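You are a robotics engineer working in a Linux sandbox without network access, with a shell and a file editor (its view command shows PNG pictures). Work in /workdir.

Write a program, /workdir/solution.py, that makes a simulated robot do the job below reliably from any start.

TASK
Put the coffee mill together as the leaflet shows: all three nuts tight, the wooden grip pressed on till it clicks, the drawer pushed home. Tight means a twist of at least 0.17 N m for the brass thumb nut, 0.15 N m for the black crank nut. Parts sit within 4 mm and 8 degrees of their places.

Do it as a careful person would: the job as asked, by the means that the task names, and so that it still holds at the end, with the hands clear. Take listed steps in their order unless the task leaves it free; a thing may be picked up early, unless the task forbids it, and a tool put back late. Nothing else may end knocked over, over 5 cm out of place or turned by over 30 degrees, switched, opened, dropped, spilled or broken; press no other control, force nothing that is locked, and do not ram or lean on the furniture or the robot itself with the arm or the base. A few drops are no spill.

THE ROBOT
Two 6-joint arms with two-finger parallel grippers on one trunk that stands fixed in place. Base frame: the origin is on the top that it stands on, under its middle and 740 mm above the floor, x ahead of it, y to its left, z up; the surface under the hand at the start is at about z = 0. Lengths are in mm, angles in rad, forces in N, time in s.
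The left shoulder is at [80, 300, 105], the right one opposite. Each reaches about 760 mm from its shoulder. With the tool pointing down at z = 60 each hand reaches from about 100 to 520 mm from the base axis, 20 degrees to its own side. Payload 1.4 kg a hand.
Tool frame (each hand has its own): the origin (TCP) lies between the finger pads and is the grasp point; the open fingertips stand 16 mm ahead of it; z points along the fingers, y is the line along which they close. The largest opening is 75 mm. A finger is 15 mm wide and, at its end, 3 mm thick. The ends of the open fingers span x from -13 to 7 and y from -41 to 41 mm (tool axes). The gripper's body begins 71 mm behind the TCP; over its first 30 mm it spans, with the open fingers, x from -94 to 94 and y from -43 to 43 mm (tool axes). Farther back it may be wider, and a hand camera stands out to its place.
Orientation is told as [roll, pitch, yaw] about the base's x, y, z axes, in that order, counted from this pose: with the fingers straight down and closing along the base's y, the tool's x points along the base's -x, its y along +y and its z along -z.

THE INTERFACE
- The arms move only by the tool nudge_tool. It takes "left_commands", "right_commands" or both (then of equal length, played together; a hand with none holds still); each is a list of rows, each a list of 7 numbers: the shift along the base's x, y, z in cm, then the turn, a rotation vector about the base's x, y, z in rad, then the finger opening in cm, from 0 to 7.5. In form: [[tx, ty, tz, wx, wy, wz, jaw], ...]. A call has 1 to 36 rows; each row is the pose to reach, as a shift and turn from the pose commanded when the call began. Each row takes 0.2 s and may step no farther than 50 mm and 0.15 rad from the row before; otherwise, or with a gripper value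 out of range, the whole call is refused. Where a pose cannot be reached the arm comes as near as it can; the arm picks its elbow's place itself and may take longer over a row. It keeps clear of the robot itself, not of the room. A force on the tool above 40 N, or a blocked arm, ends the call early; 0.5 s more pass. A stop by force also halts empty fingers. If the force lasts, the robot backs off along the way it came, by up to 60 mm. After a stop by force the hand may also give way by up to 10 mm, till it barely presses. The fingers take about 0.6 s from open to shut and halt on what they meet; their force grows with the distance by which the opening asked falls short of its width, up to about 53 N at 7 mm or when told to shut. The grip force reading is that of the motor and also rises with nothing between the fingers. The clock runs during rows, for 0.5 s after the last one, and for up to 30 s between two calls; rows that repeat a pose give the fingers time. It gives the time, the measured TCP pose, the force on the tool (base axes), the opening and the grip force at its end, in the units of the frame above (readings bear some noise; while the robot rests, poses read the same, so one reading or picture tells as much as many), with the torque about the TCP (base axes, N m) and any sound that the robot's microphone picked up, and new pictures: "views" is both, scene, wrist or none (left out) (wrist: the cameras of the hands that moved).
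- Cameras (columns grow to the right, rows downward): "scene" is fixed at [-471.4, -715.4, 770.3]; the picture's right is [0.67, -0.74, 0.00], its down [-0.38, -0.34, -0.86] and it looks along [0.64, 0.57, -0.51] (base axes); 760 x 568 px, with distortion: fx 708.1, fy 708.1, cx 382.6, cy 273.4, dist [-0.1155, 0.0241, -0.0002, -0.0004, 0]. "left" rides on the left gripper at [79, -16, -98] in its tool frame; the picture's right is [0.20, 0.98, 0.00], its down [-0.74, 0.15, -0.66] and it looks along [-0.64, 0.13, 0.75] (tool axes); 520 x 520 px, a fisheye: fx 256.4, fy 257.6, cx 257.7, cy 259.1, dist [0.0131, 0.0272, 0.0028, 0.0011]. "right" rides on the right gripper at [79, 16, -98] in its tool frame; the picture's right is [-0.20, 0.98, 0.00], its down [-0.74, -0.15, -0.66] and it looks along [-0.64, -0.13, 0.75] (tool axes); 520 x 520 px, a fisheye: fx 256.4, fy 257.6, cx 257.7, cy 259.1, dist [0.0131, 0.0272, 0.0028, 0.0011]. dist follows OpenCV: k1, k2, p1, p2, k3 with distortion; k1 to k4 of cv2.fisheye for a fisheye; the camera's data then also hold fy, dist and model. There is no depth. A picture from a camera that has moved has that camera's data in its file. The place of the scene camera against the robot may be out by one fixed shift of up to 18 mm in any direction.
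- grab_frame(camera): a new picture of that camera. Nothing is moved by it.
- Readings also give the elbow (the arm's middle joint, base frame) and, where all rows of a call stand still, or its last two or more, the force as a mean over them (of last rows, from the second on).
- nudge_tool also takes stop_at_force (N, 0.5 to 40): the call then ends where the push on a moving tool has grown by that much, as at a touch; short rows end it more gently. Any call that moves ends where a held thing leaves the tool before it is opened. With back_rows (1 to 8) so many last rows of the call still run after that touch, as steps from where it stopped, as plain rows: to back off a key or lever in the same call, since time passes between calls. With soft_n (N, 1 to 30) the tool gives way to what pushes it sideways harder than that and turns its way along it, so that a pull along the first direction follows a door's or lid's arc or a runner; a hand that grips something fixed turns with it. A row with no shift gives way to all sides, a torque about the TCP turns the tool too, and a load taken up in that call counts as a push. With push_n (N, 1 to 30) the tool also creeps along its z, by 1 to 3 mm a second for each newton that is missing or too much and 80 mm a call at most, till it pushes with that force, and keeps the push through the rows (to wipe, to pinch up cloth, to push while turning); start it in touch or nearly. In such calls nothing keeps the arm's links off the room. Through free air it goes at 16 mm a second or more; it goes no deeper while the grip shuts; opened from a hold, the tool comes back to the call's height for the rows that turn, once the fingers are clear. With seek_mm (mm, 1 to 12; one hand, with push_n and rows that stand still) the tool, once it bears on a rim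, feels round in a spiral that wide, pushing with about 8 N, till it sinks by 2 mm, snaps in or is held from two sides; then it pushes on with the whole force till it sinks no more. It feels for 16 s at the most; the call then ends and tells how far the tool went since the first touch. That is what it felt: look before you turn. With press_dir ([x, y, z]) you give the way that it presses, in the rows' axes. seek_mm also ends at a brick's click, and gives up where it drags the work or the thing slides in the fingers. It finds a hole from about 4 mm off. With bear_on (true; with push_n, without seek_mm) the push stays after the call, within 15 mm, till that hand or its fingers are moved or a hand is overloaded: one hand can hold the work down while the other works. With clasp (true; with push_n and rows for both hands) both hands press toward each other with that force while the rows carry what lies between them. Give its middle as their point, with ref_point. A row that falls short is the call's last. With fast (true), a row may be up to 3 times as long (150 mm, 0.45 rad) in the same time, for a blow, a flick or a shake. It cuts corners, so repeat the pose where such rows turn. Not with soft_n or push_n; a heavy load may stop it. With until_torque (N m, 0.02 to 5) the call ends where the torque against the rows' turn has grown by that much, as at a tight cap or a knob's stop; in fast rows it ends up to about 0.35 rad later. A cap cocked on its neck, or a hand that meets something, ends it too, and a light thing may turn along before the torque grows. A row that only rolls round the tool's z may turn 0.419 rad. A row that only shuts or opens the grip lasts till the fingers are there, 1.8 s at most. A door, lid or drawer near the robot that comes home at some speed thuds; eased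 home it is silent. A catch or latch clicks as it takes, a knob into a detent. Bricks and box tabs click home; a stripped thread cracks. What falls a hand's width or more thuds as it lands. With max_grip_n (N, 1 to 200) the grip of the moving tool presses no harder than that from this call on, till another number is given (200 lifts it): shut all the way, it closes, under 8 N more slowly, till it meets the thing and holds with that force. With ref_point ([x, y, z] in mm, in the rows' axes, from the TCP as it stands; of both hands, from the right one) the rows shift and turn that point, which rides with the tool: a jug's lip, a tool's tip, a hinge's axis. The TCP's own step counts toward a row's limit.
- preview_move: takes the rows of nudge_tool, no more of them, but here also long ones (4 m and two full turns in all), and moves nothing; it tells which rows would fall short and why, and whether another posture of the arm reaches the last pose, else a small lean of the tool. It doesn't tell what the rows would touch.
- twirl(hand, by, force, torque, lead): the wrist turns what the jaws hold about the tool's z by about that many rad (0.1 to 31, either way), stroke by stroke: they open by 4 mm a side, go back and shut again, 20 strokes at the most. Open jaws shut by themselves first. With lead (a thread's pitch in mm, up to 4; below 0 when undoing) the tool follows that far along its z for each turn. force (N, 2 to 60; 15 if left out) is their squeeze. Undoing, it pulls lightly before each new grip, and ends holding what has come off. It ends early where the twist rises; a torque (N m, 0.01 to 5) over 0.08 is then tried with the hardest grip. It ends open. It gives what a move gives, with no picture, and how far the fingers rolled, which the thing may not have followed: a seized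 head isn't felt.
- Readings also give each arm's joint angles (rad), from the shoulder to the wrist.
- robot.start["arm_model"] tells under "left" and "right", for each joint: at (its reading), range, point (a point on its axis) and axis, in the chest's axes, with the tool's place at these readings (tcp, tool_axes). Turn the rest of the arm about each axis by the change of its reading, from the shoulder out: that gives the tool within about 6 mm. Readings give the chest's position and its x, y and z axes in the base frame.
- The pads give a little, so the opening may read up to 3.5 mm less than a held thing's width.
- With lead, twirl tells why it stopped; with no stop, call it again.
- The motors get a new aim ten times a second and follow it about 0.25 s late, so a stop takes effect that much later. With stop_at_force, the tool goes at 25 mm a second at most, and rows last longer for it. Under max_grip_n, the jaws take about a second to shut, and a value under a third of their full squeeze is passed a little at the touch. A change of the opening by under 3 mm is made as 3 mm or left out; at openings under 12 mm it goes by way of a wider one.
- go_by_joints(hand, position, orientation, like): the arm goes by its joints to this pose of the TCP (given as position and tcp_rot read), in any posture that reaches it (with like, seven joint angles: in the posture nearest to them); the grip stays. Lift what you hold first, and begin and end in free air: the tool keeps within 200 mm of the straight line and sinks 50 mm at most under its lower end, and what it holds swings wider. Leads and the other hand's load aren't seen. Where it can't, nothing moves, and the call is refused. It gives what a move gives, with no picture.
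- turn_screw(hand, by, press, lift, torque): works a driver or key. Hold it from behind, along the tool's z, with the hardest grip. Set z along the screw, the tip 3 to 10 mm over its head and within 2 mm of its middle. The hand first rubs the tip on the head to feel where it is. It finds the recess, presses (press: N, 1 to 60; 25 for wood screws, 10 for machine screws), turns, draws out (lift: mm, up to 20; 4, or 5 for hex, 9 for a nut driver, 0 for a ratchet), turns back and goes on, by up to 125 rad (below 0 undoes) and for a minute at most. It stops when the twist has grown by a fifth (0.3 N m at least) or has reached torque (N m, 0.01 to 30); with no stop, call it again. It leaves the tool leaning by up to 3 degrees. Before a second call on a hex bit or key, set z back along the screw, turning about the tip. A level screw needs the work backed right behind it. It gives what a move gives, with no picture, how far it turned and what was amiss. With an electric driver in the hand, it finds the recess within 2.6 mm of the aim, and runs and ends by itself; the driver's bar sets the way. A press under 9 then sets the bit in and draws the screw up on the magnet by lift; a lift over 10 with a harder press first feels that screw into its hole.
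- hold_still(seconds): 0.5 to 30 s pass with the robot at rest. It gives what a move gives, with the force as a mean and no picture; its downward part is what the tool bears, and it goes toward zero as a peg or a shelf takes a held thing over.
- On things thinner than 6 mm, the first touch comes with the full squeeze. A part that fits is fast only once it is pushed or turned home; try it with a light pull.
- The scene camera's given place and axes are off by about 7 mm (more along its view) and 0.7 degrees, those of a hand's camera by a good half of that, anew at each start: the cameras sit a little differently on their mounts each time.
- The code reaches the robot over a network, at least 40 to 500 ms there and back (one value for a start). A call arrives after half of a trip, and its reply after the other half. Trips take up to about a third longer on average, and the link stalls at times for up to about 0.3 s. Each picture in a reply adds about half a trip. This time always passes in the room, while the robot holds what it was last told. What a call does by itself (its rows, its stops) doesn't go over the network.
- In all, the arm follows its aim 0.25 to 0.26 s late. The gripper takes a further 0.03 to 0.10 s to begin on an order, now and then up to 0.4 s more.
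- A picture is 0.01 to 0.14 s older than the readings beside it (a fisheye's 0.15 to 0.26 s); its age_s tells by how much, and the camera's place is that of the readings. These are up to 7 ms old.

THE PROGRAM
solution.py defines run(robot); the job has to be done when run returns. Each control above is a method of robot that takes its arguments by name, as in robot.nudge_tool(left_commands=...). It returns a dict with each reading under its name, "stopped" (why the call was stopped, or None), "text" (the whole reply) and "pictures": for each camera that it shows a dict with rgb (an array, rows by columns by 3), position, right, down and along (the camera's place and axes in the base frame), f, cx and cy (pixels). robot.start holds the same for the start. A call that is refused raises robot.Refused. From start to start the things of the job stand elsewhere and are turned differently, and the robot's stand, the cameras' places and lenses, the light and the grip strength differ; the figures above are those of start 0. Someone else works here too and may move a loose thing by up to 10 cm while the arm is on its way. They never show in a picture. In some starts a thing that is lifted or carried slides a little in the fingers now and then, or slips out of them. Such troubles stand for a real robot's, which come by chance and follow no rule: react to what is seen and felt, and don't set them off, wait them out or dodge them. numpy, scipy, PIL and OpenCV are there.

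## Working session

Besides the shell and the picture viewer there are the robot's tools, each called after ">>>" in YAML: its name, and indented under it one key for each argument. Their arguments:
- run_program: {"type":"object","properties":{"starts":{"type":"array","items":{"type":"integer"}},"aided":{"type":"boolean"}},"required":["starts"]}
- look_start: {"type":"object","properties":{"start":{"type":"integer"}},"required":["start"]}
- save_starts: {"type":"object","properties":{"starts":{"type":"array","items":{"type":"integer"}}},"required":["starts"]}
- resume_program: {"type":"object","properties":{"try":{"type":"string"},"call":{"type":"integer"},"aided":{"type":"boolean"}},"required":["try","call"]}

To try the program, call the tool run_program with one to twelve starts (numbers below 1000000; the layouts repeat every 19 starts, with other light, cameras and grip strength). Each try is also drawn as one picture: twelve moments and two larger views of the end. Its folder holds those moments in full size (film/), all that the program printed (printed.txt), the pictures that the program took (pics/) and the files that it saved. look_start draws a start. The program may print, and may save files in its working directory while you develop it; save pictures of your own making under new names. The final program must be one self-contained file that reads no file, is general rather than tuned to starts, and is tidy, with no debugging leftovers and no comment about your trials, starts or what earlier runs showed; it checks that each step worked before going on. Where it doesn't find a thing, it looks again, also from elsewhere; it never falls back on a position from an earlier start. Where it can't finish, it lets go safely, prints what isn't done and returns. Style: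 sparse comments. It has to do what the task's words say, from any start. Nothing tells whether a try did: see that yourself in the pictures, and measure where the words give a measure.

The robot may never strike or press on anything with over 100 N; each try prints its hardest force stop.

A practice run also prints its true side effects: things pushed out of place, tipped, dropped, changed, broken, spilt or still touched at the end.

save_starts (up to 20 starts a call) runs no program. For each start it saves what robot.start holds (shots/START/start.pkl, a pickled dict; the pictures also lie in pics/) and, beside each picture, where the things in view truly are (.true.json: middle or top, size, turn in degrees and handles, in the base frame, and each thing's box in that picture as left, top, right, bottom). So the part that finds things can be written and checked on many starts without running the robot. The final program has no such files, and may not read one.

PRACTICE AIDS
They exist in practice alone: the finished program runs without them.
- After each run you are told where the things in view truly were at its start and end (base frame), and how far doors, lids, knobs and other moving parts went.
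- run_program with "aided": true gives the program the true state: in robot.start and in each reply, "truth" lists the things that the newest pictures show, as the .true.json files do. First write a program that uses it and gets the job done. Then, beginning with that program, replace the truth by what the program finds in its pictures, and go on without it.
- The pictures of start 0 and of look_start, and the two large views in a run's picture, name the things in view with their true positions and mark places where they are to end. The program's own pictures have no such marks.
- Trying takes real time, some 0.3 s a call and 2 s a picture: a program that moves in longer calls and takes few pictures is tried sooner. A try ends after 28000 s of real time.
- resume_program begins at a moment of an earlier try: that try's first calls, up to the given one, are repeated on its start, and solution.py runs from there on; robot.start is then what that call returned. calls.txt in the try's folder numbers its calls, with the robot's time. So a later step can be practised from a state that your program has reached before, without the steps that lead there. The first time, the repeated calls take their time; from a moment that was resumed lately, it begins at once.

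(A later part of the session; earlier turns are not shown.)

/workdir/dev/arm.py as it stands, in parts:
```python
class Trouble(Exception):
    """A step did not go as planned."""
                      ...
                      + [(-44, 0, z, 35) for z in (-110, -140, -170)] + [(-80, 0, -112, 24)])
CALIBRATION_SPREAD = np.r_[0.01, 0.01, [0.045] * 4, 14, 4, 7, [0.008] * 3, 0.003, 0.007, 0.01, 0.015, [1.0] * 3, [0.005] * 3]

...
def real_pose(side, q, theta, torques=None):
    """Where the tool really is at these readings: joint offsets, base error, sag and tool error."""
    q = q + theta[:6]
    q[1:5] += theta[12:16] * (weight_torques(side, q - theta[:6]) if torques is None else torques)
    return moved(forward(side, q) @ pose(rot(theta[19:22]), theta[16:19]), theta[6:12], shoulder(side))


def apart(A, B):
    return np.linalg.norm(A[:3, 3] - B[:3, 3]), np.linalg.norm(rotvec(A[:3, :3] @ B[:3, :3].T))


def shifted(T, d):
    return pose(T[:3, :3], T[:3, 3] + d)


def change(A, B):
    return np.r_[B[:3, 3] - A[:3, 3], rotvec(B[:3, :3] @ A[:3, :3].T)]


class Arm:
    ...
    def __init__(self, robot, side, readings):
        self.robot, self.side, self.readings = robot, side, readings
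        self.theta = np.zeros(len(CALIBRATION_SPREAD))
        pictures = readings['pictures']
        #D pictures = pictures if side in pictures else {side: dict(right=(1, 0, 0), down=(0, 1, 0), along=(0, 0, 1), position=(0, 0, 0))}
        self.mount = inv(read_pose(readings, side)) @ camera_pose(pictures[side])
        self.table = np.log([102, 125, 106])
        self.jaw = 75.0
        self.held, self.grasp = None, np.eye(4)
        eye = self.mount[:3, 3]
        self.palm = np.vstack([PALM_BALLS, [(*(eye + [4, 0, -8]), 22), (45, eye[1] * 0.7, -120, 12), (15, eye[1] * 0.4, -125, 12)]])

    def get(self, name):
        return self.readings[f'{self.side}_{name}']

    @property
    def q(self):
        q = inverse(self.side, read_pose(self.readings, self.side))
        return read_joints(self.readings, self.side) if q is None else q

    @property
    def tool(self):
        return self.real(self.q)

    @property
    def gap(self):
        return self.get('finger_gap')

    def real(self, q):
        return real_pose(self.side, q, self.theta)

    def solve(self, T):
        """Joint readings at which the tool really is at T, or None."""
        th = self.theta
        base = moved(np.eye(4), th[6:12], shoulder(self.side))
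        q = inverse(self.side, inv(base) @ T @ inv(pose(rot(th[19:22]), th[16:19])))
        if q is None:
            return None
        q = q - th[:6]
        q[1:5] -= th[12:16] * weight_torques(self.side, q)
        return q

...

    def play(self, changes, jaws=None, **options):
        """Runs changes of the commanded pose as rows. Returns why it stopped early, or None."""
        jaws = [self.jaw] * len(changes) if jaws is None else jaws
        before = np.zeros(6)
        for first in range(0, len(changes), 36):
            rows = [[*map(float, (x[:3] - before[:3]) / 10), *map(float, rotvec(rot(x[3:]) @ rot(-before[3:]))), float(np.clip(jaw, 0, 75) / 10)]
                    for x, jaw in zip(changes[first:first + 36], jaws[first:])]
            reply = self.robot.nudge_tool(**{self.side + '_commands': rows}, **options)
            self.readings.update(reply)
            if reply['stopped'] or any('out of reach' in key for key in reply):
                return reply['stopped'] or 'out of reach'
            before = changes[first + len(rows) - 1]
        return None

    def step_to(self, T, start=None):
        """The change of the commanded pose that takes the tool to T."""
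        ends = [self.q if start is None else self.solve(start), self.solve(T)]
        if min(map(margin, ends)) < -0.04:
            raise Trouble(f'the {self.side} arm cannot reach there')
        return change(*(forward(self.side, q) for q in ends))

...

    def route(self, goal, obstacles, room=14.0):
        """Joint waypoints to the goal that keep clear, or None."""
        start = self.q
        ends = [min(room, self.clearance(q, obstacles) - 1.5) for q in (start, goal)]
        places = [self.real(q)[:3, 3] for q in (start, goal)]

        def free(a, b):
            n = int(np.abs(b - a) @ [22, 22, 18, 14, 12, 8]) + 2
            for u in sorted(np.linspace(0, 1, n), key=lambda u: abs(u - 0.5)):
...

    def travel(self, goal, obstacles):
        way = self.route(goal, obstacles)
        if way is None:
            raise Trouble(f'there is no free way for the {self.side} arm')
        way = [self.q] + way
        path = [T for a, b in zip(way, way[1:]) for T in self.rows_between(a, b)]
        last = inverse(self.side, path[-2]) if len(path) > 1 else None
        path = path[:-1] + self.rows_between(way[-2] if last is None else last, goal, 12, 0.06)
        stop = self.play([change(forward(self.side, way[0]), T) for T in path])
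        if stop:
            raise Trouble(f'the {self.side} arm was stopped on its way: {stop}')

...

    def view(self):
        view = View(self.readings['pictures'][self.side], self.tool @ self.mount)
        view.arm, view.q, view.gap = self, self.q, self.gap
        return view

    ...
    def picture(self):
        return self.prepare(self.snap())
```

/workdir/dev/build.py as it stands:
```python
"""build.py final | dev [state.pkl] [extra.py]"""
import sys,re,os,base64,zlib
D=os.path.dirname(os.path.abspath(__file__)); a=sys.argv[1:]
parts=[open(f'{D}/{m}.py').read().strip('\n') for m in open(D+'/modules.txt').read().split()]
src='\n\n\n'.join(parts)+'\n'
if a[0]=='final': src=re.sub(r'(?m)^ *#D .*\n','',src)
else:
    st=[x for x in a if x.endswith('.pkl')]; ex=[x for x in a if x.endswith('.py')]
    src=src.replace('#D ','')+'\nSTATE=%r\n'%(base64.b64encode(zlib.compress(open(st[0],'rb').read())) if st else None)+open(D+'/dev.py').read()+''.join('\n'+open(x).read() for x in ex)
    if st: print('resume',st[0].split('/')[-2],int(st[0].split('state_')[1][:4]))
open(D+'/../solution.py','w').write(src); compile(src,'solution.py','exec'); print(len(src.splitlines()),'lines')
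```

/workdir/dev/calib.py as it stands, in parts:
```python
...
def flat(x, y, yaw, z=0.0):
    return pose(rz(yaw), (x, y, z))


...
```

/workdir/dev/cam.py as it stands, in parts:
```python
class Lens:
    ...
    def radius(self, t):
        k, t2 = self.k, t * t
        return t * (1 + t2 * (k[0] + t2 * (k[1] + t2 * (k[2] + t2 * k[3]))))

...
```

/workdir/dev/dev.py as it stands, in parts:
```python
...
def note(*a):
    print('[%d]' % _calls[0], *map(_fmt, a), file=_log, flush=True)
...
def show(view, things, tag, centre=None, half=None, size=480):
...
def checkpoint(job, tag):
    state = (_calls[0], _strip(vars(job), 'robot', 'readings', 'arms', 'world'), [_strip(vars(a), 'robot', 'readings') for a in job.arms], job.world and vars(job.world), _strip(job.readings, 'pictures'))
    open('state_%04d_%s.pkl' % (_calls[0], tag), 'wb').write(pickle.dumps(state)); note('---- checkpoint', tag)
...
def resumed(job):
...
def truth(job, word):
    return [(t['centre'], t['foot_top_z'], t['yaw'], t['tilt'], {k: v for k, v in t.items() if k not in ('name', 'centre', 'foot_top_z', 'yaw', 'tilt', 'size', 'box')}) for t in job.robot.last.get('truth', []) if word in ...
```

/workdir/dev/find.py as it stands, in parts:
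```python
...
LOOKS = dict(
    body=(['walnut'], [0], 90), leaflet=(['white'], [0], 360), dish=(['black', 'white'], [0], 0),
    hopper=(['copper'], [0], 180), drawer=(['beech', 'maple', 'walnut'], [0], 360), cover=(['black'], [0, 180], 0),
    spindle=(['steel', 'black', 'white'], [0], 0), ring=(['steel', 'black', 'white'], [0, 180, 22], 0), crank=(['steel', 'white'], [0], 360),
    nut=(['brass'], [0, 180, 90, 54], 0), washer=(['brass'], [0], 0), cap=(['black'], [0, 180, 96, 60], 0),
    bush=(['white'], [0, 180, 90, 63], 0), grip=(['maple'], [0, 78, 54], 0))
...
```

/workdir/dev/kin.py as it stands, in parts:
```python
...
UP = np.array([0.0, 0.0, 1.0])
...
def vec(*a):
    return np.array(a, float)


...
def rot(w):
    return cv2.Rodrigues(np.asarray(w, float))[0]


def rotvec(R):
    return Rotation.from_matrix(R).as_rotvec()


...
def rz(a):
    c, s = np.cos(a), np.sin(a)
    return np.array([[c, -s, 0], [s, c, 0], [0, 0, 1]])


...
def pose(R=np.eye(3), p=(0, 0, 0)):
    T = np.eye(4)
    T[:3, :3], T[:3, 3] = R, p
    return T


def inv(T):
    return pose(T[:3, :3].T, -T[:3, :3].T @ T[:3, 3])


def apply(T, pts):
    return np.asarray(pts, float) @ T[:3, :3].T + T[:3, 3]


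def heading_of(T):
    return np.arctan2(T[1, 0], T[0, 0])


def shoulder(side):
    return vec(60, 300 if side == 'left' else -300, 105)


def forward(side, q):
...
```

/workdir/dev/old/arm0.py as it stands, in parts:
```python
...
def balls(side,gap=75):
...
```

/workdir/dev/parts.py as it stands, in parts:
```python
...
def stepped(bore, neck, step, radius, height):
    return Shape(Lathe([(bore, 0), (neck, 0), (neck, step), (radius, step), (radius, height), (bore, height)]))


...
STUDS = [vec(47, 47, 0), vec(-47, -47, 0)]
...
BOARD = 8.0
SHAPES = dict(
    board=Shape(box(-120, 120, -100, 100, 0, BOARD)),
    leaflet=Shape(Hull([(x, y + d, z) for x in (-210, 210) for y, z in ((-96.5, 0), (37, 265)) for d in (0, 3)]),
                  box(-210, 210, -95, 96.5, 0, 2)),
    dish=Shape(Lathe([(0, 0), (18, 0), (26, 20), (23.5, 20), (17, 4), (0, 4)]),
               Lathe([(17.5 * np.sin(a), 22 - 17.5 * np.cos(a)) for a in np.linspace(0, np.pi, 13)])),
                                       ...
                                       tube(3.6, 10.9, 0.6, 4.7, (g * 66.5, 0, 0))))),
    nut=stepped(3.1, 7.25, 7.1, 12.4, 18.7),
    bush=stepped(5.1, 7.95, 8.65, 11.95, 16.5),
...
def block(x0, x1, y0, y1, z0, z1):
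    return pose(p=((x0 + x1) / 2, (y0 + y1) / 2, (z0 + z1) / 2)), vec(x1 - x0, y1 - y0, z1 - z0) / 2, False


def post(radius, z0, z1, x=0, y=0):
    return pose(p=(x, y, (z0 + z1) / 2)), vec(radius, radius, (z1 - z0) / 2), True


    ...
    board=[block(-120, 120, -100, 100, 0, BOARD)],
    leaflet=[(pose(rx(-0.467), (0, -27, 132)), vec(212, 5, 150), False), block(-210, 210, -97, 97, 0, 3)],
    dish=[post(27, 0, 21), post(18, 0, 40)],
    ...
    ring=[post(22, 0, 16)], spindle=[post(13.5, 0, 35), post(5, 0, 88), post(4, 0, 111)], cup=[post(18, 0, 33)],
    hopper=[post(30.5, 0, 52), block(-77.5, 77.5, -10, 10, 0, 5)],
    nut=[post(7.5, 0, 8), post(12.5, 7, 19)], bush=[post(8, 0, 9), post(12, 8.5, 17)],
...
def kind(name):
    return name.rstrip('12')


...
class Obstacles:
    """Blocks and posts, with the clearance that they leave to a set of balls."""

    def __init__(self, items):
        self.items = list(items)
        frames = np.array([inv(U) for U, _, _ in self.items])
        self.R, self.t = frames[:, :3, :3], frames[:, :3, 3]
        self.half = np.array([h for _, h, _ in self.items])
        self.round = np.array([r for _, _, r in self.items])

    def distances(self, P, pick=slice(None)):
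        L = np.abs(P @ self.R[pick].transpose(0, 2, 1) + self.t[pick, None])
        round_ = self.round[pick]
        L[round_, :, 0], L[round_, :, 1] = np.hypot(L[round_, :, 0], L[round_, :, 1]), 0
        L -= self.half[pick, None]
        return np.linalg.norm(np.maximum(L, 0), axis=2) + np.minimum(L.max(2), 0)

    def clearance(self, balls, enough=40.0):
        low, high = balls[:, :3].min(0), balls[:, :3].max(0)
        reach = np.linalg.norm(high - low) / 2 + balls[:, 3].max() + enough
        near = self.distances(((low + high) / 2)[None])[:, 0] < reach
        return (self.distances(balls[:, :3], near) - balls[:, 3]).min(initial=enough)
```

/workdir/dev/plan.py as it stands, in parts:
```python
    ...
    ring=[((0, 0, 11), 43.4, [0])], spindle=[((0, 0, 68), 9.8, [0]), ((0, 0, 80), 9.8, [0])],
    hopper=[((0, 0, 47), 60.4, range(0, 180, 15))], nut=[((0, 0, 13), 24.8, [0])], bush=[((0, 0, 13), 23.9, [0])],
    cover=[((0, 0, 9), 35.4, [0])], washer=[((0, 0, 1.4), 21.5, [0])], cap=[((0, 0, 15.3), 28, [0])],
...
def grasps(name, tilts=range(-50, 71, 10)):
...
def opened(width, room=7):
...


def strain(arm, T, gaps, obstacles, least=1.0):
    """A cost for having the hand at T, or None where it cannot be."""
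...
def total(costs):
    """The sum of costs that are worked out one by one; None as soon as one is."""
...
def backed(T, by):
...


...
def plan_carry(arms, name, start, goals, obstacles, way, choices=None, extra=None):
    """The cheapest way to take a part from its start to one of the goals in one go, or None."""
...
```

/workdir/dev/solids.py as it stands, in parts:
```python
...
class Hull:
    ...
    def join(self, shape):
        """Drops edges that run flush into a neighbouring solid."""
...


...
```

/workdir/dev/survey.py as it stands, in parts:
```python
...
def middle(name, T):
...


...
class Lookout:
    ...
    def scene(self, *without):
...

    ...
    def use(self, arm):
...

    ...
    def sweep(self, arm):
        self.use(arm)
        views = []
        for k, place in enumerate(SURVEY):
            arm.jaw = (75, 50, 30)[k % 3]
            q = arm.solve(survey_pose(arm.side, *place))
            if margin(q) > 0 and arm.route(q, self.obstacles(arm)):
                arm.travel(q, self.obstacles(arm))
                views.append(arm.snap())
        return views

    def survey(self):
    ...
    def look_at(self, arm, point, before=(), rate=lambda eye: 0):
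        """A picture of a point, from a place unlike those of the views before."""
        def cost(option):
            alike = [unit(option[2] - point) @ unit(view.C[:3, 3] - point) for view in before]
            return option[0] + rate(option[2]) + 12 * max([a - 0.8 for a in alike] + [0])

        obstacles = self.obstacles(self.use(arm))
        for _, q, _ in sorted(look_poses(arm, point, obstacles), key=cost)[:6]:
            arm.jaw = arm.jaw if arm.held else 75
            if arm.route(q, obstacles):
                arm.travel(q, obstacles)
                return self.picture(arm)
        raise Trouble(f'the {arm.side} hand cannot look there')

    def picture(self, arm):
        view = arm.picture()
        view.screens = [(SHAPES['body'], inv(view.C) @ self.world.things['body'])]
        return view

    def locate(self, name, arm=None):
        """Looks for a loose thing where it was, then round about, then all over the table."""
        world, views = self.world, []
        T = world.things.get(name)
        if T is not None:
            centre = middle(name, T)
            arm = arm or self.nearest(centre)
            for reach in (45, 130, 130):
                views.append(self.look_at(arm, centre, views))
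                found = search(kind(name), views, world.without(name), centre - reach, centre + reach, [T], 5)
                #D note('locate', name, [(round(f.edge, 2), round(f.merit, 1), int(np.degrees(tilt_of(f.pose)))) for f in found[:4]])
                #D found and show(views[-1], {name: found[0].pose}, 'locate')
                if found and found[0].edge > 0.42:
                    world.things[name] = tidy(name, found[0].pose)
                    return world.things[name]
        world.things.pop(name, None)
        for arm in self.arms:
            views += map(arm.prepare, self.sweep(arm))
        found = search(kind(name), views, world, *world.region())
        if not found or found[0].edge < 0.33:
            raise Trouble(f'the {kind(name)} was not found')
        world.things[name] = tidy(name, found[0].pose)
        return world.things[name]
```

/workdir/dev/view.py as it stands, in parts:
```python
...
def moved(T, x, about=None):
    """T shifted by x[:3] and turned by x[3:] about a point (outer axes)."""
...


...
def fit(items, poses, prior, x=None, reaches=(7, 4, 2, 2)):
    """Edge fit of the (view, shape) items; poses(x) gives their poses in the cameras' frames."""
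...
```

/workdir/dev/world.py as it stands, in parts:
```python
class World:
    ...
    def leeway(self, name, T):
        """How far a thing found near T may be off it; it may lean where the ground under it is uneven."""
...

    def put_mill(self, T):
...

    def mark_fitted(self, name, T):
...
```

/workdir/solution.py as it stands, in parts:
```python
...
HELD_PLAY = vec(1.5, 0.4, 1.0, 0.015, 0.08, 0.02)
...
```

View /tmp/a.png

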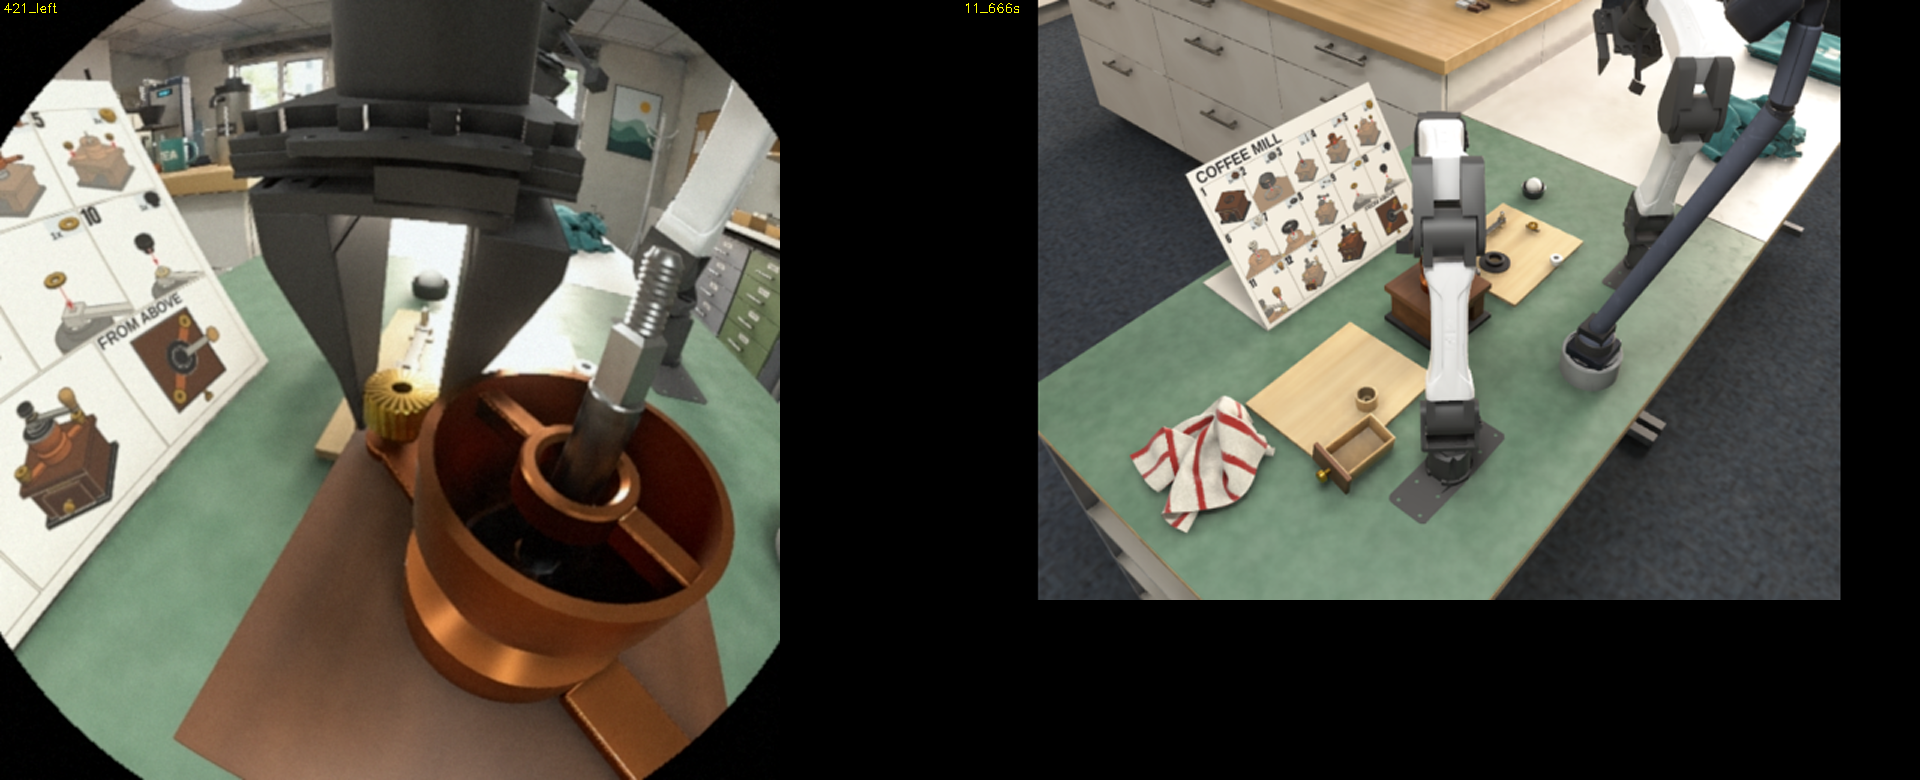

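```bash
cd /workdir/dev && python - <<'EOF'
s=open('arm.py').read()
s=s.replace("CALIBRATION_SPREAD = ","JOINT_PLAY = vec(2, 3, 3, 9, 8, 10) / 1000\nCALIBRATION_SPREAD = ",1)
s=s.replace("""        self.jaw = 75.0
""","""        self.drift, self.lead, self.jaw = np.eye(4), np.zeros(6), 75.0
""")
s=s.replace("        return real_pose(self.side, q, self.theta)\n","        return self.drift @ real_pose(self.side, q, self.theta)\n")
s=s.replace("        base = moved(np.eye(4), th[6:12], shoulder(self.side))","        base = self.drift @ moved(np.eye(4), th[6:12], shoulder(self.side))")
a=s.index("    def step_to(self"); b=s.index("    def route(self")
s=s[:a]+'''    def follow(self, path, look=False, **options):
        """Runs through joint readings, taking up each joint's play where it turns round."""
        if min(map(margin, path)) < -0.04:
            raise Trouble(f'the {self.side} arm cannot reach there')
        q, lead = self.q, self.lead
        start, changes = forward(self.side, q + lead), []
        for goal in path:
            lead, q = np.clip(lead + 8 * (goal - q), -JOINT_PLAY, JOINT_PLAY), goal
            changes.append(change(start, forward(self.side, q + lead)))
        stop = self.play(changes + changes[-1:] * look, look, **options)
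        self.lead = np.zeros(6) if stop else np.clip(lead + q - self.q, -JOINT_PLAY, JOINT_PLAY)
        return stop

    def trace(self, poses, **options):
        return self.follow([self.solve(T) for T in poses], **options)

    def slide(self, T, stride=10.0, **options):
        """Moves straight to T. Returns why it stopped early, or None."""
        start = self.tool
        x = change(start, T)
        n = int(max(np.linalg.norm(x[:3]) / stride, np.linalg.norm(x[3:]) * 120 / min(stride, 14))) + 1
        return self.trace([moved(start, x * k / n) for k in range(1, n + 1)], **options)

    def line(self, T, stride=10.0, **options):
        stop = self.slide(T, stride, **options)
        if stop:
            raise Trouble(f'the {self.side} hand was stopped: {stop}')

    def settle(self, T, near=0.8, tries=3):
        for _ in range(tries):
            far, angle = apart(self.tool, T)
            if far > near or angle > 0.03:
                self.line(T)

    def swing(self, centre, angle, sink=0.0, step=0.11, **options):
        """Turns the hand about the upright through a point."""
        start, n = self.tool, int(abs(angle) / step) + 1
        return self.trace([moved(start, vec(0, 0, -sink, 0, 0, angle) * k / n, centre) for k in range(1, n + 1)], **options)

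    def stay(self, look=False, **options):
        return self.play([np.zeros(6)] * 2, look, **options)

    def set_jaw(self, opening, force=None, look=False):
        self.jaw = opening
        self.stay(look, **({'max_grip_n': force} if force else {}))

    def between(self, q0, q1, stride=35.0, swing=0.115):
        n = 1
        while True:
            path = np.linspace(q0, q1, n + 1)
            poses = [forward(self.side, q) for q in path]
            worst = max(max(d / stride, a / swing) for d, a in map(apart, poses, poses[1:]))
            if worst <= 1:
                return list(path[1:])
            n = max(n + 1, int(n * worst))

'''+s[b:]
a=s.index("    def play(self"); b=s.index("    def follow(self")
s=s[:a]+'''    def play(self, changes, look=False, **options):
        """Runs changes of the commanded pose as rows. Returns why it stopped early, or None."""
        before, self.fresh = np.zeros(6), False
        for first in range(0, len(changes), 36):
            rows = [[*map(float, (x[:3] - before[:3]) / 10), *map(float, rotvec(rot(x[3:]) @ rot(-before[3:]))), float(self.jaw / 10)]
                    for x in changes[first:first + 36]]
            views = 'wrist' if look and first + 36 >= len(changes) else 'none'
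            reply = self.robot.nudge_tool(**{self.side + '_commands': rows}, views=views, **options)
            self.readings.update(reply)
            self.reply = reply
            if reply['stopped'] or any('out of reach' in key for key in reply):
                return reply['stopped'] or 'out of reach'
            before = changes[first + len(rows) - 1]
        self.fresh = look
        return None

'''+s[b:]
a=s.index("    def travel(self"); b=s.index("    def view(self")
s=s[:a]+'''    def travel(self, goal, obstacles, look=False):
        way = self.route(goal, obstacles)
        if way is None:
            raise Trouble(f'there is no free way for the {self.side} arm')
        path = [self.q]
        for q in way:
            path += self.between(path[-1], q)
        stop = self.follow(path[1:-1] + self.between(path[-2], goal, 12, 0.06), look)
        if stop:
            raise Trouble(f'the {self.side} arm was stopped on its way: {stop}')

    def snap(self):
        if not (self.fresh and self.side in self.readings['pictures']):
            self.stay(look=True)
        self.fresh = False
        return self.view()

'''+s[b:]
s=s.replace("        self.held, self.grasp = None, np.eye(4)\n","        self.held, self.grasp = None, np.eye(4)\n        self.reply, self.fresh = readings, False\n")
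open('arm.py','w').write(s)

s=open('parts.py').read()
s=s.replace("vec(x1 - x0, y1 - y0, z1 - z0) / 2, False","vec(x1 - x0, y1 - y0, z1 - z0) / 2, -1")
s=s.replace('''def post(radius, z0, z1, x=0, y=0):
    return pose(p=(x, y, (z0 + z1) / 2)), vec(radius, radius, (z1 - z0) / 2), True''','''def post(radius, z0, z1, x=0, y=0, bore=None):
    wall = radius if bore is None else (radius - bore) / 2
    return pose(p=(x, y, (z0 + z1) / 2)), vec(wall, 1e3, (z1 - z0) / 2), radius - wall''')
s=s.replace("vec(212, 5, 150), False)","vec(212, 5, 150), -1)")
s=s.replace("hopper=[post(30.5, 0, 52), block(-77.5, 77.5, -10, 10, 0, 5)]","hopper=[post(30.5, 0, 49.5), post(30.5, 40, 52, bore=27.5), block(-77.5, 77.5, -10, 10, 0, 5)]")
s=s.replace('''        round_ = self.round[pick]
        L[round_, :, 0], L[round_, :, 1] = np.hypot(L[round_, :, 0], L[round_, :, 1]), 0
''','''        radius = self.round[pick]
        k = radius >= 0
        L[k, :, 0] = np.abs(np.hypot(L[k, :, 0], L[k, :, 1]) - radius[k, None])
''')
s=s.replace('"""Blocks and posts, with the clearance that they leave to a set of balls."""','"""Blocks, posts and tubes, with the clearance that they leave to a set of balls."""')
s=s.replace("nut=stepped(3.1, 7.25, 7.1, 12.4, 18.7)","nut=stepped(3.1, 7.15, 7.1, 12.2, 18.5)")
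open('parts.py','w').write(s)

s=open('plan.py').read()
s=s.replace("nut=[((0, 0, 13), 24.8, [0])], bush=[((0, 0, 13), 23.9, [0])]","nut=[((0, 0, 14), 24.3, [0])], bush=[((0, 0, 14), 23.9, [0])]")
open('plan.py','w').write(s)

s=open('survey.py').read()
s=s.replace("""                arm.travel(q, self.obstacles(arm))
                views.append(arm.snap())""","""                arm.travel(q, self.obstacles(arm), look=True)
                views.append(arm.snap())""")
s=s.replace("""                arm.travel(q, obstacles)
                return self.picture(arm)""","""                arm.travel(q, obstacles, look=True)
                return self.observe(arm).view""")
a=s.index("    def picture(self, arm)"); b=s.index("    def locate(self")
s=s[:a]+'''    def observe(self, arm, boards=True, slip=0.5, **free):
        """Takes a picture and fits to it the hand's place, the mill's, the held part's, and those of the free things.

        Each free thing comes with how far it may have moved."""
        world, before = self.world, arm.drift
        arm.drift = np.eye(4)
        view, tool = arm.picture(), arm.tool
        mill, part, hand = world.things['body'], inv(arm.grasp), tool[:3, 3]
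        seats = {name: seat for name, seat in dict(world.fitted, body=np.eye(4)).items() if world.shows(name)}
        loose = {name: world.things[name] for name in free if name not in seats}
        marks = [*(('board', T) for T in world.boards), ('cup', shifted(world.cup, -BOARD * UP))] * boards
        names = [*seats, *loose, *(name for name, _ in marks), *[arm.held] * bool(arm.held)]
        slots = {name: slice(16 + 6 * k, 22 + 6 * k) for k, name in enumerate(free)}

        def own(name, T, x):
            return moved(T, x[slots[name]], apply(T, PIVOTS.get(name, SHAPES[kind(name)].middle))) if name in free else T

        def state(x):
            base = moved(mill, (*x[6:8], 0, 0, 0, x[8]))
            things = [own(name, base @ seat, x) for name, seat in seats.items()] + [own(name, T, x) for name, T in loose.items()]
            return moved(np.eye(4), x, hand), things, moved(part, x[9:15], vec(0, 0, 6))

        def poses(x):
            drift, things, in_hand = state(x)
            inward, held = inv(drift @ view.C), inv(arm.mount) @ in_hand
            held[:3, 3] *= 1 + x[15]
            return [inward @ T for T in things + [T for _, T in marks]] + [held] * bool(arm.held)

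        size = 0.25 / SHAPES[kind(arm.held)].radius if arm.held else 1
        prior = np.concatenate([HAND_PLAY, (3, 3, 0.02), HELD_PLAY * slip, [size], *free.values()])
        start = np.r_[change(tool, before @ tool) * 0.7, np.zeros(len(prior) - 6)]
        found = fit([(view, SHAPES[kind(name)]) for name in names], poses, prior, start, (9, 6, 4, 2, 2))
        arm.drift, things, in_hand = state(found.x)
        arm.grasp, view.C = inv(in_hand), arm.drift @ view.C
        world.update(dict(zip(names, things)))
        view.screens = [(SHAPES['body'], inv(view.C) @ world.things['body']), (SHAPES['cup'], inv(view.C) @ shifted(world.cup, -BOARD * UP))]
        score = {name: value if seen > 15 else None for name, value, seen in zip(names, found.score, found.seen)}
        #D note('obs', found.x[:6], 'mill', found.x[6:9], *([arm.held, found.x[9:15], found.x[15] * 100] if arm.held else []), *[(n, found.x[k]) for n, k in slots.items()], ' '.join('%s:%d' % (n[:3], v * 100) for n, v in score.items() if v is not None))
        #D last = arm.held or (list(free) or [0])[-1]
        #D last and show(view, {**{n: world.things[n] for n in [*seats, *loose] if n != last}, last: arm.part if arm.held else world.things[last]}, 'obs')
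        return Sight(view, score)

'''+s[b:]
s=s.replace("LOOSE = ","HAND_PLAY = vec(2, 2, 1.5, 0.007, 0.007, 0.007)\nHELD_PLAY = vec(1.5, 0.4, 1.0, 0.015, 0.08, 0.02)\nPIVOTS = dict(spindle=(0, 0, 0), crank=(0, 0, 6))\nSight = namedtuple('Sight', 'view score')\nLOOSE = ",1)
s=s.replace("found[0].edge > 0.42","found[0].edge > 0.37")
open('survey.py','w').write(s)
s=open('arm.py').read()
s=s.replace("""    @property
    def gap(self):""","""    @property
    def part(self):
        return self.tool @ inv(self.grasp)

    @property
    def gap(self):""")
open('arm.py','w').write(s)
s=open('world.py').read()
s+='''
    def update(self, poses):
        self.put_mill(poses['body'])
        for name, T in poses.items():
            if name in self.fitted:
                self.mark_fitted(name, T)
            else:
                self.things[name] = T

    def shows(self, name):
        return dict(ring='hopper', bush='cover', washer='cap').get(name) not in self.fitted
'''
open('world.py','w').write(s)
EOF
cat > job.py <<'EOF'
# Height of each part's seat on the mill, the heights above it at which it must be lined up, and from how high it is let fall.
Seat = namedtuple('Seat', 'height gates drop')
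SEATS = dict(
    ring=Seat(83.9, [4], 0), spindle=Seat(62, [38, 9], 0), hopper=Seat(83.5, [89, 44, 13], 0), nut=Seat(88.7, [8], 0),
    bush=Seat(125.3, [47, 25, 9], 0), cover=Seat(135.6, [37, 6], 0), crank=Seat(150.3, [22, 10], 0), washer=Seat(162.5, [10], 4.5),
    cap=Seat(165.3, [7], 0), grip=Seat(161.3, [18], 0))
LEAD_IN = 2.5
PITCH = 1.0


class Job(Lookout):
    def seats(self, name):
        T = pose(p=UP * SEATS[kind(name)].height)
        if name == 'hopper':
            T = T @ pose(rz(np.pi / 4))
        if kind(name) == 'nut':
            T = shifted(T, STUDS[int(name[3]) - 1])
        return self.world.things['body'] @ T

    def plan(self, name, goals, way, arms=None, **options):
        obstacles = Obstacles(self.scene(name))
        return plan_carry(arms or self.arms, kind(name), self.world.things[name], goals, dict.fromkeys(self.arms, obstacles), way, **options)

    def pick(self, name, plan):
        arm, world, width = self.use(plan.arm), self.world, plan.grasp.width
        was = world.things[name]
        arm.jaw = min(width + 36, 75)
        arm.travel(arm.solve(backed(plan.pick, 40)), self.obstacles(arm), look=True)
        if (self.observe(arm, **{name: world.leeway(kind(name), was) * 0.5}).score[name] or 0) < 0.3:
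            raise Trouble(f'the {kind(name)} is no longer there')
        T = shifted(plan.pick, middle(name, world.things[name]) - middle(name, was))
        if LOOKS[kind(name)][2]:
            T = world.things[name] @ inv(was) @ plan.pick
        arm.jaw = opened(width)
        arm.line(backed(T, 16))
        arm.line(T, 4)
        arm.settle(T, 1.0)
        arm.set_jaw(0, 40)
        #D note('gripped', name, arm.gap, width, change(T, arm.tool))
        if not width - 4.5 < arm.gap < width + 2:
            arm.set_jaw(opened(width))
            arm.line(backed(T, 40))
            raise Trouble(f'the {kind(name)} was missed')
        arm.held, arm.grasp = name, plan.grasp.pose @ inv(T) @ arm.tool
        arm.grasp = arm.grasp @ pose(p=(0, apply(inv(arm.grasp), plan.grasp.pose[:3, 3])[1], 0))
        del world.things[name]
        arm.line(shifted(arm.tool, UP * 35), 7)
        return arm

    def bring(self, name, **options):
        world, free = self.world, SEATS[kind(name)].gates[0]
        self.locate(name)
        plan = self.plan(name, [shifted(self.seats(name), UP * SEATS[kind(name)].drop)], UP * (free + 10), **options)
        if plan is None:
            raise Trouble(f'there is no way to carry the {kind(name)}')
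        #D note('plan', name, plan.arm.side, plan.cost, np.degrees(np.arccos(-plan.pick[2, 2])), np.degrees(np.arccos(-plan.place[2, 2])), plan.grasp.pose[:3, 3])
        spin = pose(rz(heading_of(inv(self.seats(name)) @ plan.place @ inv(plan.grasp.pose))))
        arm = self.pick(name, plan)

        def aim(height):
            return shifted(self.seats(name) @ spin @ arm.grasp, UP * height)

        arm.travel(arm.solve(aim(free + 14)), self.obstacles(arm), look=True)
        self.observe(arm, False, 1)
        return arm, aim

    def line_up(self, arm, aim, height):
        """Comes down to a height above the seat, correcting sideways by what the pictures show."""
        for above in (3, 1.5, 0.5, 0):
            arm.line(aim(height + above), 4, look=True)
            self.observe(arm, False, 0.3)
            off = change(aim(height), arm.tool)
            #D note('   off', off)
            if np.hypot(*off[:2]) < 0.6:
                break

    def insert(self, arm, aim, gates, end):
        """Lowers the held part through its gates, feeling for the opening where it is held up."""
        for gate, next_ in zip(gates, [g + 5 for g in gates[1:]] + [end - 3]):
            self.line_up(arm, aim, gate + 2)
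            for _ in range(3):
                stop = arm.slide(aim(next_), 2, stop_at_force=7)
                height = change(aim(0), arm.tool)[2]
                #D note('   down', bool(stop), change(aim(0), arm.tool), arm.get('contact_force'))
                if not stop or height < end + 2:
                    break
                self.seek(arm)

    def seek(self, arm, force=6, width=4):
        stop = arm.stay(push_n=force, seek_mm=width, press_dir=[0, 0, -1])
        #D note('   seek', stop, [(k, v) for k, v in arm.reply.items() if 'touch' in k], arm.reply['clock'])
        return stop

    def let_go(self, arm, name, aim):
        arm.set_jaw(opened(arm.gap, 4))
        self.world.mark_fitted(name, aim(0) @ inv(arm.grasp))
        arm.held = None

    def put_on(self, name, **options):
        arm, aim = self.bring(name, **options)
        seat = SEATS[kind(name)]
        self.insert(arm, aim, seat.gates, seat.drop + 3 * bool(seat.drop))
        self.let_go(arm, name, aim)
        arm.line(shifted(arm.tool, UP * 30), 7, look=True)
        self.observe(arm, False, **{name: vec(0.7, 0.7, 4, 0.05, 0.05, 0.05)})


def run(robot):
    job = Job(robot)
    #D job = resumed(job)
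    if not job.world:
        job.survey()
    for name in ['ring', 'spindle', 'hopper']:
        if name not in job.world.fitted:
            #D checkpoint(job, name)
            job.put_on(name)
    #D checkpoint(job, 'end')
EOF
cat > x1.py <<'EOF'
def _run(robot):
    job = resumed(Job(robot)); robot = job.robot; w = job.world
    w.fitted['spindle'][2, 3] = 62; w.put_mill(flat(*w.things['body'][:2, 3], heading_of(w.things['body'])))
    c = job.seats('nut1')[:3, 3]; o = Obstacles(job.scene('nut1'))
    def extra(arm, T, g): return total(strain(arm, moved(T, vec(0, 0, 0, 0, 0, -a), c), [g.width], o) for a in (.7, 1.4, 2.0))
    arm, aim = job.bring('nut1', choices=grasps('nut', [15, 20])[1::3], extra=extra)
    def rep(tag, stop=None, pic=True):
        if pic: arm.snap()
        note('**', tag, stop and stop[:20], change(aim(0), arm.tool)[:3], arm.get('contact_force'), arm.get('torque')[2], arm.q[5], arm.gap, pic and ([t[:4] for t in truth(job, 'thumb') if t[0][2] > 50], [(t[0], t[2]) for t in truth(job, 'body')]))
    job.line_up(arm, aim, 10)
    rep('down', arm.slide(aim(2), 2, stop_at_force=7)); job.seek(arm); rep('seek'); checkpoint(job, 'in')
    arm.set_jaw(36); rep('open'); arm.set_jaw(0, 15); rep('shut')
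    turned = 0
    for k in range(24):
        c = job.seats('nut1')[:3, 3]; q0 = arm.q[5]
        stop = arm.swing(c, -1.95, .3 + 1.2 * (k == 0), until_torque=.12); turned += abs(arm.q[5] - q0); rep('turn', stop, k % 4 == 0 or bool(stop))
        if stop: break
        arm.set_jaw(38); T = aim(max(5.8 - turned / 6.28, 0))
        arm.trace([moved(T, vec(0, 0, 0, 0, 0, -a), c) for a in np.linspace(1.95, 0, 19)[1:]]); arm.settle(T, 1.5, 1)
        if k % 4 == 0: rep('back', pic=False)
        arm.set_jaw(0, 15)
    checkpoint(job, 'tight'); arm.set_jaw(0, 60)
    for k in range(22):
        stop = arm.swing(c, -.035 if k < 14 else -.07); rep('tight', stop, k % 7 == 0)
        if stop: break
EOF
python build.py dev ../runs/012_start3/state_0176_end.pkl x1.py
```

```text
resume 012_start3 176
1778 lines
```

>>> resume_program:
  try: "012_start3"
  call: 176
  aided: true

```text
start 3: the program ran to its end; ended at 680 s after 137 calls; force stops 0; side effects: mill nut1 is still touched; picture: runs/021_start3/film.png
truly, at the start (base frame, mm): coffee mill body middle [269.0, 71.0, 49.0], turned -93.0 degrees; ring burr middle [225.0, 187.0, 16.0], turned 28.0 degrees; burr spindle middle [230.0, 295.0, 64.0], turned -90.0 degrees; copper hopper middle [360.0, 247.0, 34.0], turned 150.0 degrees; spindle bush middle [185.0, -182.0, 17.0], turned -90.0 degrees; hopper cover middle [277.0, -110.0, 15.0], turned -90.0 degrees; mill crank middle [340.0, -177.0, 23.0], turned -90.0 degrees; brass washer middle [280.0, -245.0, 18.0], turned -90.0 degrees; grounds drawer middle [172.0, 389.0, 30.0], turned 175.0 degrees; brass thumb nut middle [342.0, -51.0, 18.0], turned -25.0 degrees; brass thumb nut middle [227.0, -184.0, 18.0], turned 37.0 degrees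; black crank nut middle [282.0, -46.0, 20.0], turned -9.0 degrees; wooden crank grip middle [406.0, -174.0, 13.0], turned -83.0 degrees; table football ball middle [354.0, -357.0, 22.0], turned 106.0 degrees; small ball dish middle [354.0, -357.0, 10.0], turned -74.0 degrees; burr board middle [280.0, 300.0, 17.0], turned -90.0 degrees
truly, at the end (base frame, mm): coffee mill body middle [269.0, 71.0, 49.0], turned -93.0 degrees; burr spindle middle [269.0, 71.0, 118.0], turned -149.0 degrees; copper hopper middle [268.0, 72.0, 110.0], turned 131.0 degrees; spindle bush middle [185.0, -182.0, 17.0], turned -91.0 degrees; hopper cover middle [277.0, -110.0, 15.0], turned -90.0 degrees; mill crank middle [340.0, -177.0, 23.0], turned -90.0 degrees; brass washer middle [280.0, -245.0, 18.0], turned -90.0 degrees; grounds drawer middle [172.0, 389.0, 30.0], turned 175.0 degrees; brass thumb nut middle [342.0, -51.0, 18.0], turned -25.0 degrees; brass thumb nut middle [313.0, 22.0, 98.0], turned 56.0 degrees; black crank nut middle [282.0, -46.0, 20.0], turned -9.0 degrees; wooden crank grip middle [406.0, -174.0, 13.0], turned -83.0 degrees; crank board middle [280.0, -160.0, 10.0], turned -90.0 degrees; coffee mill leaflet middle [568.0, 74.0, 133.0], turned -91.0 degrees; burr board middle [280.0, 300.0, 17.0], turned -90.0 degrees; table football ball middle [354.0, -357.0, 22.0], turned 106.0 degrees
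```

```bash
cd /workdir/runs/021_start3 && cat log.txt | cut -c1-210;  grep -v 'None {}' trace.txt | cut -c1-400 | tail -4
```

```text
[178] obs [-1.05 -0.59  0.32][-0.3 -0.  -0.3] mill [-1.07 -0.8   0.  ] spi:36 hop:54 bod:42 boa:60
[178] locate nut1 [(0.45 1.90 0) (0.45 1.90 0) (0.45 1.80 0) (0.45 1.80 0)]
[178] plan nut1 left 1.75 14.93 15.00 [-2.26  0.   21.68]
[180] obs [-1.84 -1.4  -2.34][ 0.3 -0.3 -0.3] mill [0. 0. 0.] (nut1 [-0.28 -0.29  0.06][ 0.   0.2 -0. ]) nut:54
[185] gripped nut1 23.50 24.30 [-0.65  0.46 -0.02][ 0.3  0.2 -0.1]
[187] obs [-0.46 -0.21 -2.98][0.2 0.2 0.1] mill [ 1.03  0.48 -0.01] nut1 [-0.77  0.12 -0.31][-0.3 -1.7  0.1] 0.04 spi:31 hop:48 bod:25 nut:64
[188] obs [-0.05 -0.03 -2.16][ 0.1 -0.1  0. ] mill [ 0.12  0.06 -0.01] nut1 [-0.02  0.01 -0.01][-0.   0.3  0. ] -0.02 spi:34 hop:49 bod:20 nut:55
[188]    off [-0.14  0.13  4.04][-0.2  0.2  0.5]
[190] ** down stopped in row 6 (le [ 0.45 -0.25  7.98] [-3.60 2.50 -1.80] 0.06 -0.59 23.50 ([([312.00 22.00 107.00] [97.00 117.00] 92.00 1)] [([269.00 71.00 49.00] -93.00)])
[191]    seek None [(the left tool went since the first touch [0.00 0.00 -2.30])] 385.40
[192] ** seek None [ 0.03 -0.98  2.68] [1.90 -1.10 9.20] -0.06 -0.59 23.50 ([([313.00 22.00 104.00] [95.00 114.00] 92.00 0)] [([269.00 71.00 49.00] -93.00)])
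[192] ---- checkpoint in
[194] ** open None [-4.15 -1.1  -0.07] [-1.20 3.00 0.00] -0.02 -0.59 35.70 ([([313.00 22.00 105.00] [95.00 114.00] 92.00 0)] [([269.00 71.00 49.00] -93.00)])
[196] ** shut None [-4.46 -0.01 -0.26] [-1.20 0.30 -1.10] 0.01 -0.59 23.80 ([([313.00 22.00 105.00] [95.00 114.00] 91.00 0)] [([269.00 71.00 49.00] -93.00)])
[198] ** turn None [ 8.23  5.56 -0.92] [-2.70 2.50 2.00] 0.07 1.35 23.80 ([([313.00 22.00 104.00] [95.00 114.00] -20.00 0)] [([269.00 71.00 49.00] -93.00)])
[201] ** back None [-0.56  1.33  3.13] [2.70 -2.90 1.50] -0.06 -0.60 37.70 False
[203] ** turn None [6.2  3.04 2.85] [-2.60 3.20 -0.10] 0.06 1.28 24.50 False
[208] ** turn None [5.75 2.14 2.97] [-4.00 3.30 0.70] 0.08 1.28 24.50 False
[213] ** turn None [5.46 2.35 2.96] [-2.30 3.00 -1.00] 0.05 1.28 24.10 False
[218] ** turn None [4.63 1.22 4.95] [1.90 -2.00 4.20] 0.04 1.33 24.10 ([([313.00 22.00 103.00] [93.00 112.00] -102.00 0)] [([269.00 71.00 49.00] -93.00)])
[220] ** back None [ 0.34 -0.24  3.94] [-2.60 3.20 -0.30] -0.09 -0.58 38.40 False
[222] ** turn None [7.58 3.66 1.9 ] [-3.60 3.40 0.30] 0.07 1.33 24.50 False
[226] ** turn None [5.08 0.99 4.13] [-2.30 1.80 -0.10] 0.07 1.33 23.80 False
[231] ** turn None [5.3  1.46 2.52] [-2.80 3.70 0.20] 0.05 1.28 24.10 False
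[236] ** turn None [4.64 1.01 2.93] [-1.90 3.60 -0.30] 0.07 1.33 24.50 ([([313.00 22.00 102.00] [92.00 111.00] 176.00 0)] [([269.00 71.00 49.00] -93.00)])
[238] ** back None [ 0.95 -1.14  3.02] [-3.50 2.50 -1.20] -0.03 -0.57 38.40 False
[240] ** turn None [5.32 1.49 2.11] [-1.10 4.00 0.60] 0.04 1.32 24.10 False
[245] ** turn None [6.43 3.25 0.87] [-3.10 4.20 -0.30] 0.07 1.30 24.10 False
[250] ** turn None [5.18 1.56 2.54] [-2.80 2.90 0.00] 0.05 1.28 24.50 False
[255] ** turn None [5.43 1.9  1.37] [-0.30 1.60 1.60] 0.10 1.33 24.10 ([([313.00 22.00 101.00] [91.00 110.00] 99.00 0)] [([269.00 71.00 49.00] -93.00)])
[257] ** back None [-0.02 -0.04  1.51] [-2.20 2.80 -1.70] -0.04 -0.57 38.10 False
[259] ** turn None [5.52 1.59 1.67] [-4.10 3.50 0.00] 0.04 1.33 24.10 False
[264] ** turn None [6.23 2.95 1.25] [2.60 -1.10 3.40] 0.08 1.30 24.50 False
[269] ** turn None [5.57 2.96 0.97] [-0.80 1.70 -0.30] 0.08 1.30 23.80 False
[274] ** turn None [5.77 2.38 0.51] [0.30 0.40 1.30] 0.06 1.34 24.50 ([([313.00 22.00 99.00] [90.00 109.00] 19.00 0)] [([269.00 71.00 49.00] -93.00)])
[276] ** back None [ 0.26  0.64 -0.23] [-3.50 1.90 -0.80] -0.05 -0.57 38.40 False
[278] ** turn None [ 6.28  2.56 -0.43] [-3.10 3.40 0.50] 0.08 1.32 24.50 False
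[283] ** turn None [6.64 3.53 0.11] [-3.00 3.40 0.00] 0.03 1.29 24.10 False
[289] ** turn stopped in row 18 (l [ 6.99  5.36 -0.58] [2.60 -2.60 3.00] -0.06 1.21 24.10 ([([313.00 22.00 98.00] [89.00 108.00] 78.00 0)] [([269.00 71.00 49.00] -93.00)])
[289] ---- checkpoint tight
[292] ** tight None [ 6.72  4.47 -0.9 ] [0.30 1.10 1.40] 0.15 1.21 23.50 ([([313.00 22.00 98.00] [89.00 108.00] 78.00 0)] [([269.00 71.00 49.00] -93.00)])
[293] ** tight None [ 6.74  4.39 -0.98] [-2.20 2.20 0.20] 0.29 1.23 23.50 False
[294] ** tight None [ 6.95  4.31 -1.05] [-2.60 3.40 -0.20] 0.31 1.27 23.50 False
[295] ** tight None [ 7.05  4.33 -0.94] [0.30 0.50 1.10] 0.30 1.30 23.50 False
[296] ** tight None [ 7.18  4.14 -1.08] [-3.70 5.00 -0.90] 0.33 1.33 23.50 False
[297] ** tight None [ 6.71  4.16 -1.  ] [-0.90 3.50 -0.20] 0.38 1.37 23.50 False
[298] ** tight None [ 7.01  4.27 -1.03] [-2.90 3.10 0.30] 0.42 1.40 23.50 False
[300] ** tight None [ 7.04  4.   -0.96] [-2.70 4.60 0.60] 0.37 1.44 23.50 ([([313.00 22.00 98.00] [89.00 108.00] 66.00 0)] [([269.00 71.00 49.00] -93.00)])
[301] ** tight None [ 7.35  3.9  -1.08] [-3.60 3.70 0.10] 0.48 1.47 23.50 False
[302] ** tight None [ 7.29  3.52 -1.39] [-2.80 5.10 -0.30] 0.51 1.50 23.50 False
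[303] ** tight None [ 7.4   3.53 -1.48] [0.00 -0.40 3.00] 0.54 1.53 23.50 False
[304] ** tight None [ 7.53  3.44 -1.44] [-3.90 5.20 -0.20] 0.53 1.56 23.80 False
[305] ** tight None [ 7.56  3.35 -1.59] [-3.80 5.10 0.10] 0.58 1.60 23.80 False
[306] ** tight None [ 7.59  3.27 -1.68] [-3.90 4.90 0.60] 0.62 1.63 23.80 False
[308] ** tight None [ 8.52  3.   -1.39] [-3.00 4.10 0.90] 0.48 1.71 24.10 ([([313.00 22.00 98.00] [89.00 108.00] 57.00 0)] [([269.00 71.00 49.00] -93.00)])
[309] ** tight None [ 9.25  2.82 -1.36] [-2.90 3.80 0.10] 0.47 1.77 24.10 False
[310] ** tight None [10.01  2.34 -0.86] [2.20 -0.30 6.40] 0.32 1.85 24.10 False
[311] ** tight None [11.47  1.96 -1.05] [-2.10 5.00 0.30] 0.21 1.94 24.10 False
[312] ** tight None [12.25  1.17 -1.01] [0.60 3.20 1.70] 0.17 2.02 23.80 False
[313] ** tight out of reach [12.57  0.97 -1.  ] [0.60 3.90 3.00] 0.11 2.04 23.80 False
189 nudge_tool left (7, [0.12, 0.17, -1.05, 0.01, -0.02, -0.01, 0.0]) {'views': 'none', 'stop_at_force': 7} [306.1, 13.8, 122.0] [-3.7, 2.6, -2.8] [-0.02, -0.01, 0.0] 23.5 stopped in row 6 (left hand): the force on the tool changed by as much as was asked; the commanded pose now lies on the row's line, as far along as the tool got {'stopped in row 6 (left hand)': "the force on the tool changed by 
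191 nudge_tool left (2, [0.0, 0.0, 0.0, 0.0, 0.0, 0.0, 0.0]) {'views': 'none', 'push_n': 6, 'seek_mm': 4, 'press_dir': [0, 0, -1]} [305.5, 12.5, 117.1] [2.2, -2.0, 9.9] [0.22, 0.01, 0.03] 23.5 None {'the left tool went since the first touch': [0.0, 0.0, -2.3]}
288 nudge_tool left (18, [0.83, 0.18, -0.19, -0.01, -0.12, -1.95, 0.0]) {'views': 'none', 'until_torque': 0.12} [313.1, 18.1, 112.5] [2.9, -2.5, 3.4] [0.0, 0.01, -0.06] 24.1 stopped in row 18 (left hand): the torque grew by the amount asked; the commanded pose is now the measured one {'stopped in row 18 (left hand)': 'the torque grew by the amount asked; the commanded pose is now the measured one'
313 nudge_tool left (1, [0.06, -0.01, 0.1, 0.01, -0.02, -0.09, 0.0]) {'views': 'none'} [318.0, 13.4, 110.9] [0.6, 3.9, 3.0] [-0.48, -0.15, 0.11] 23.8 None {'left hand out of reach, approached as far as the arm can': 'row 1 (row 1: joint 6 at its end (1 is at the shoulder); short by 2.0 mm and 0.087 rad)'}
```

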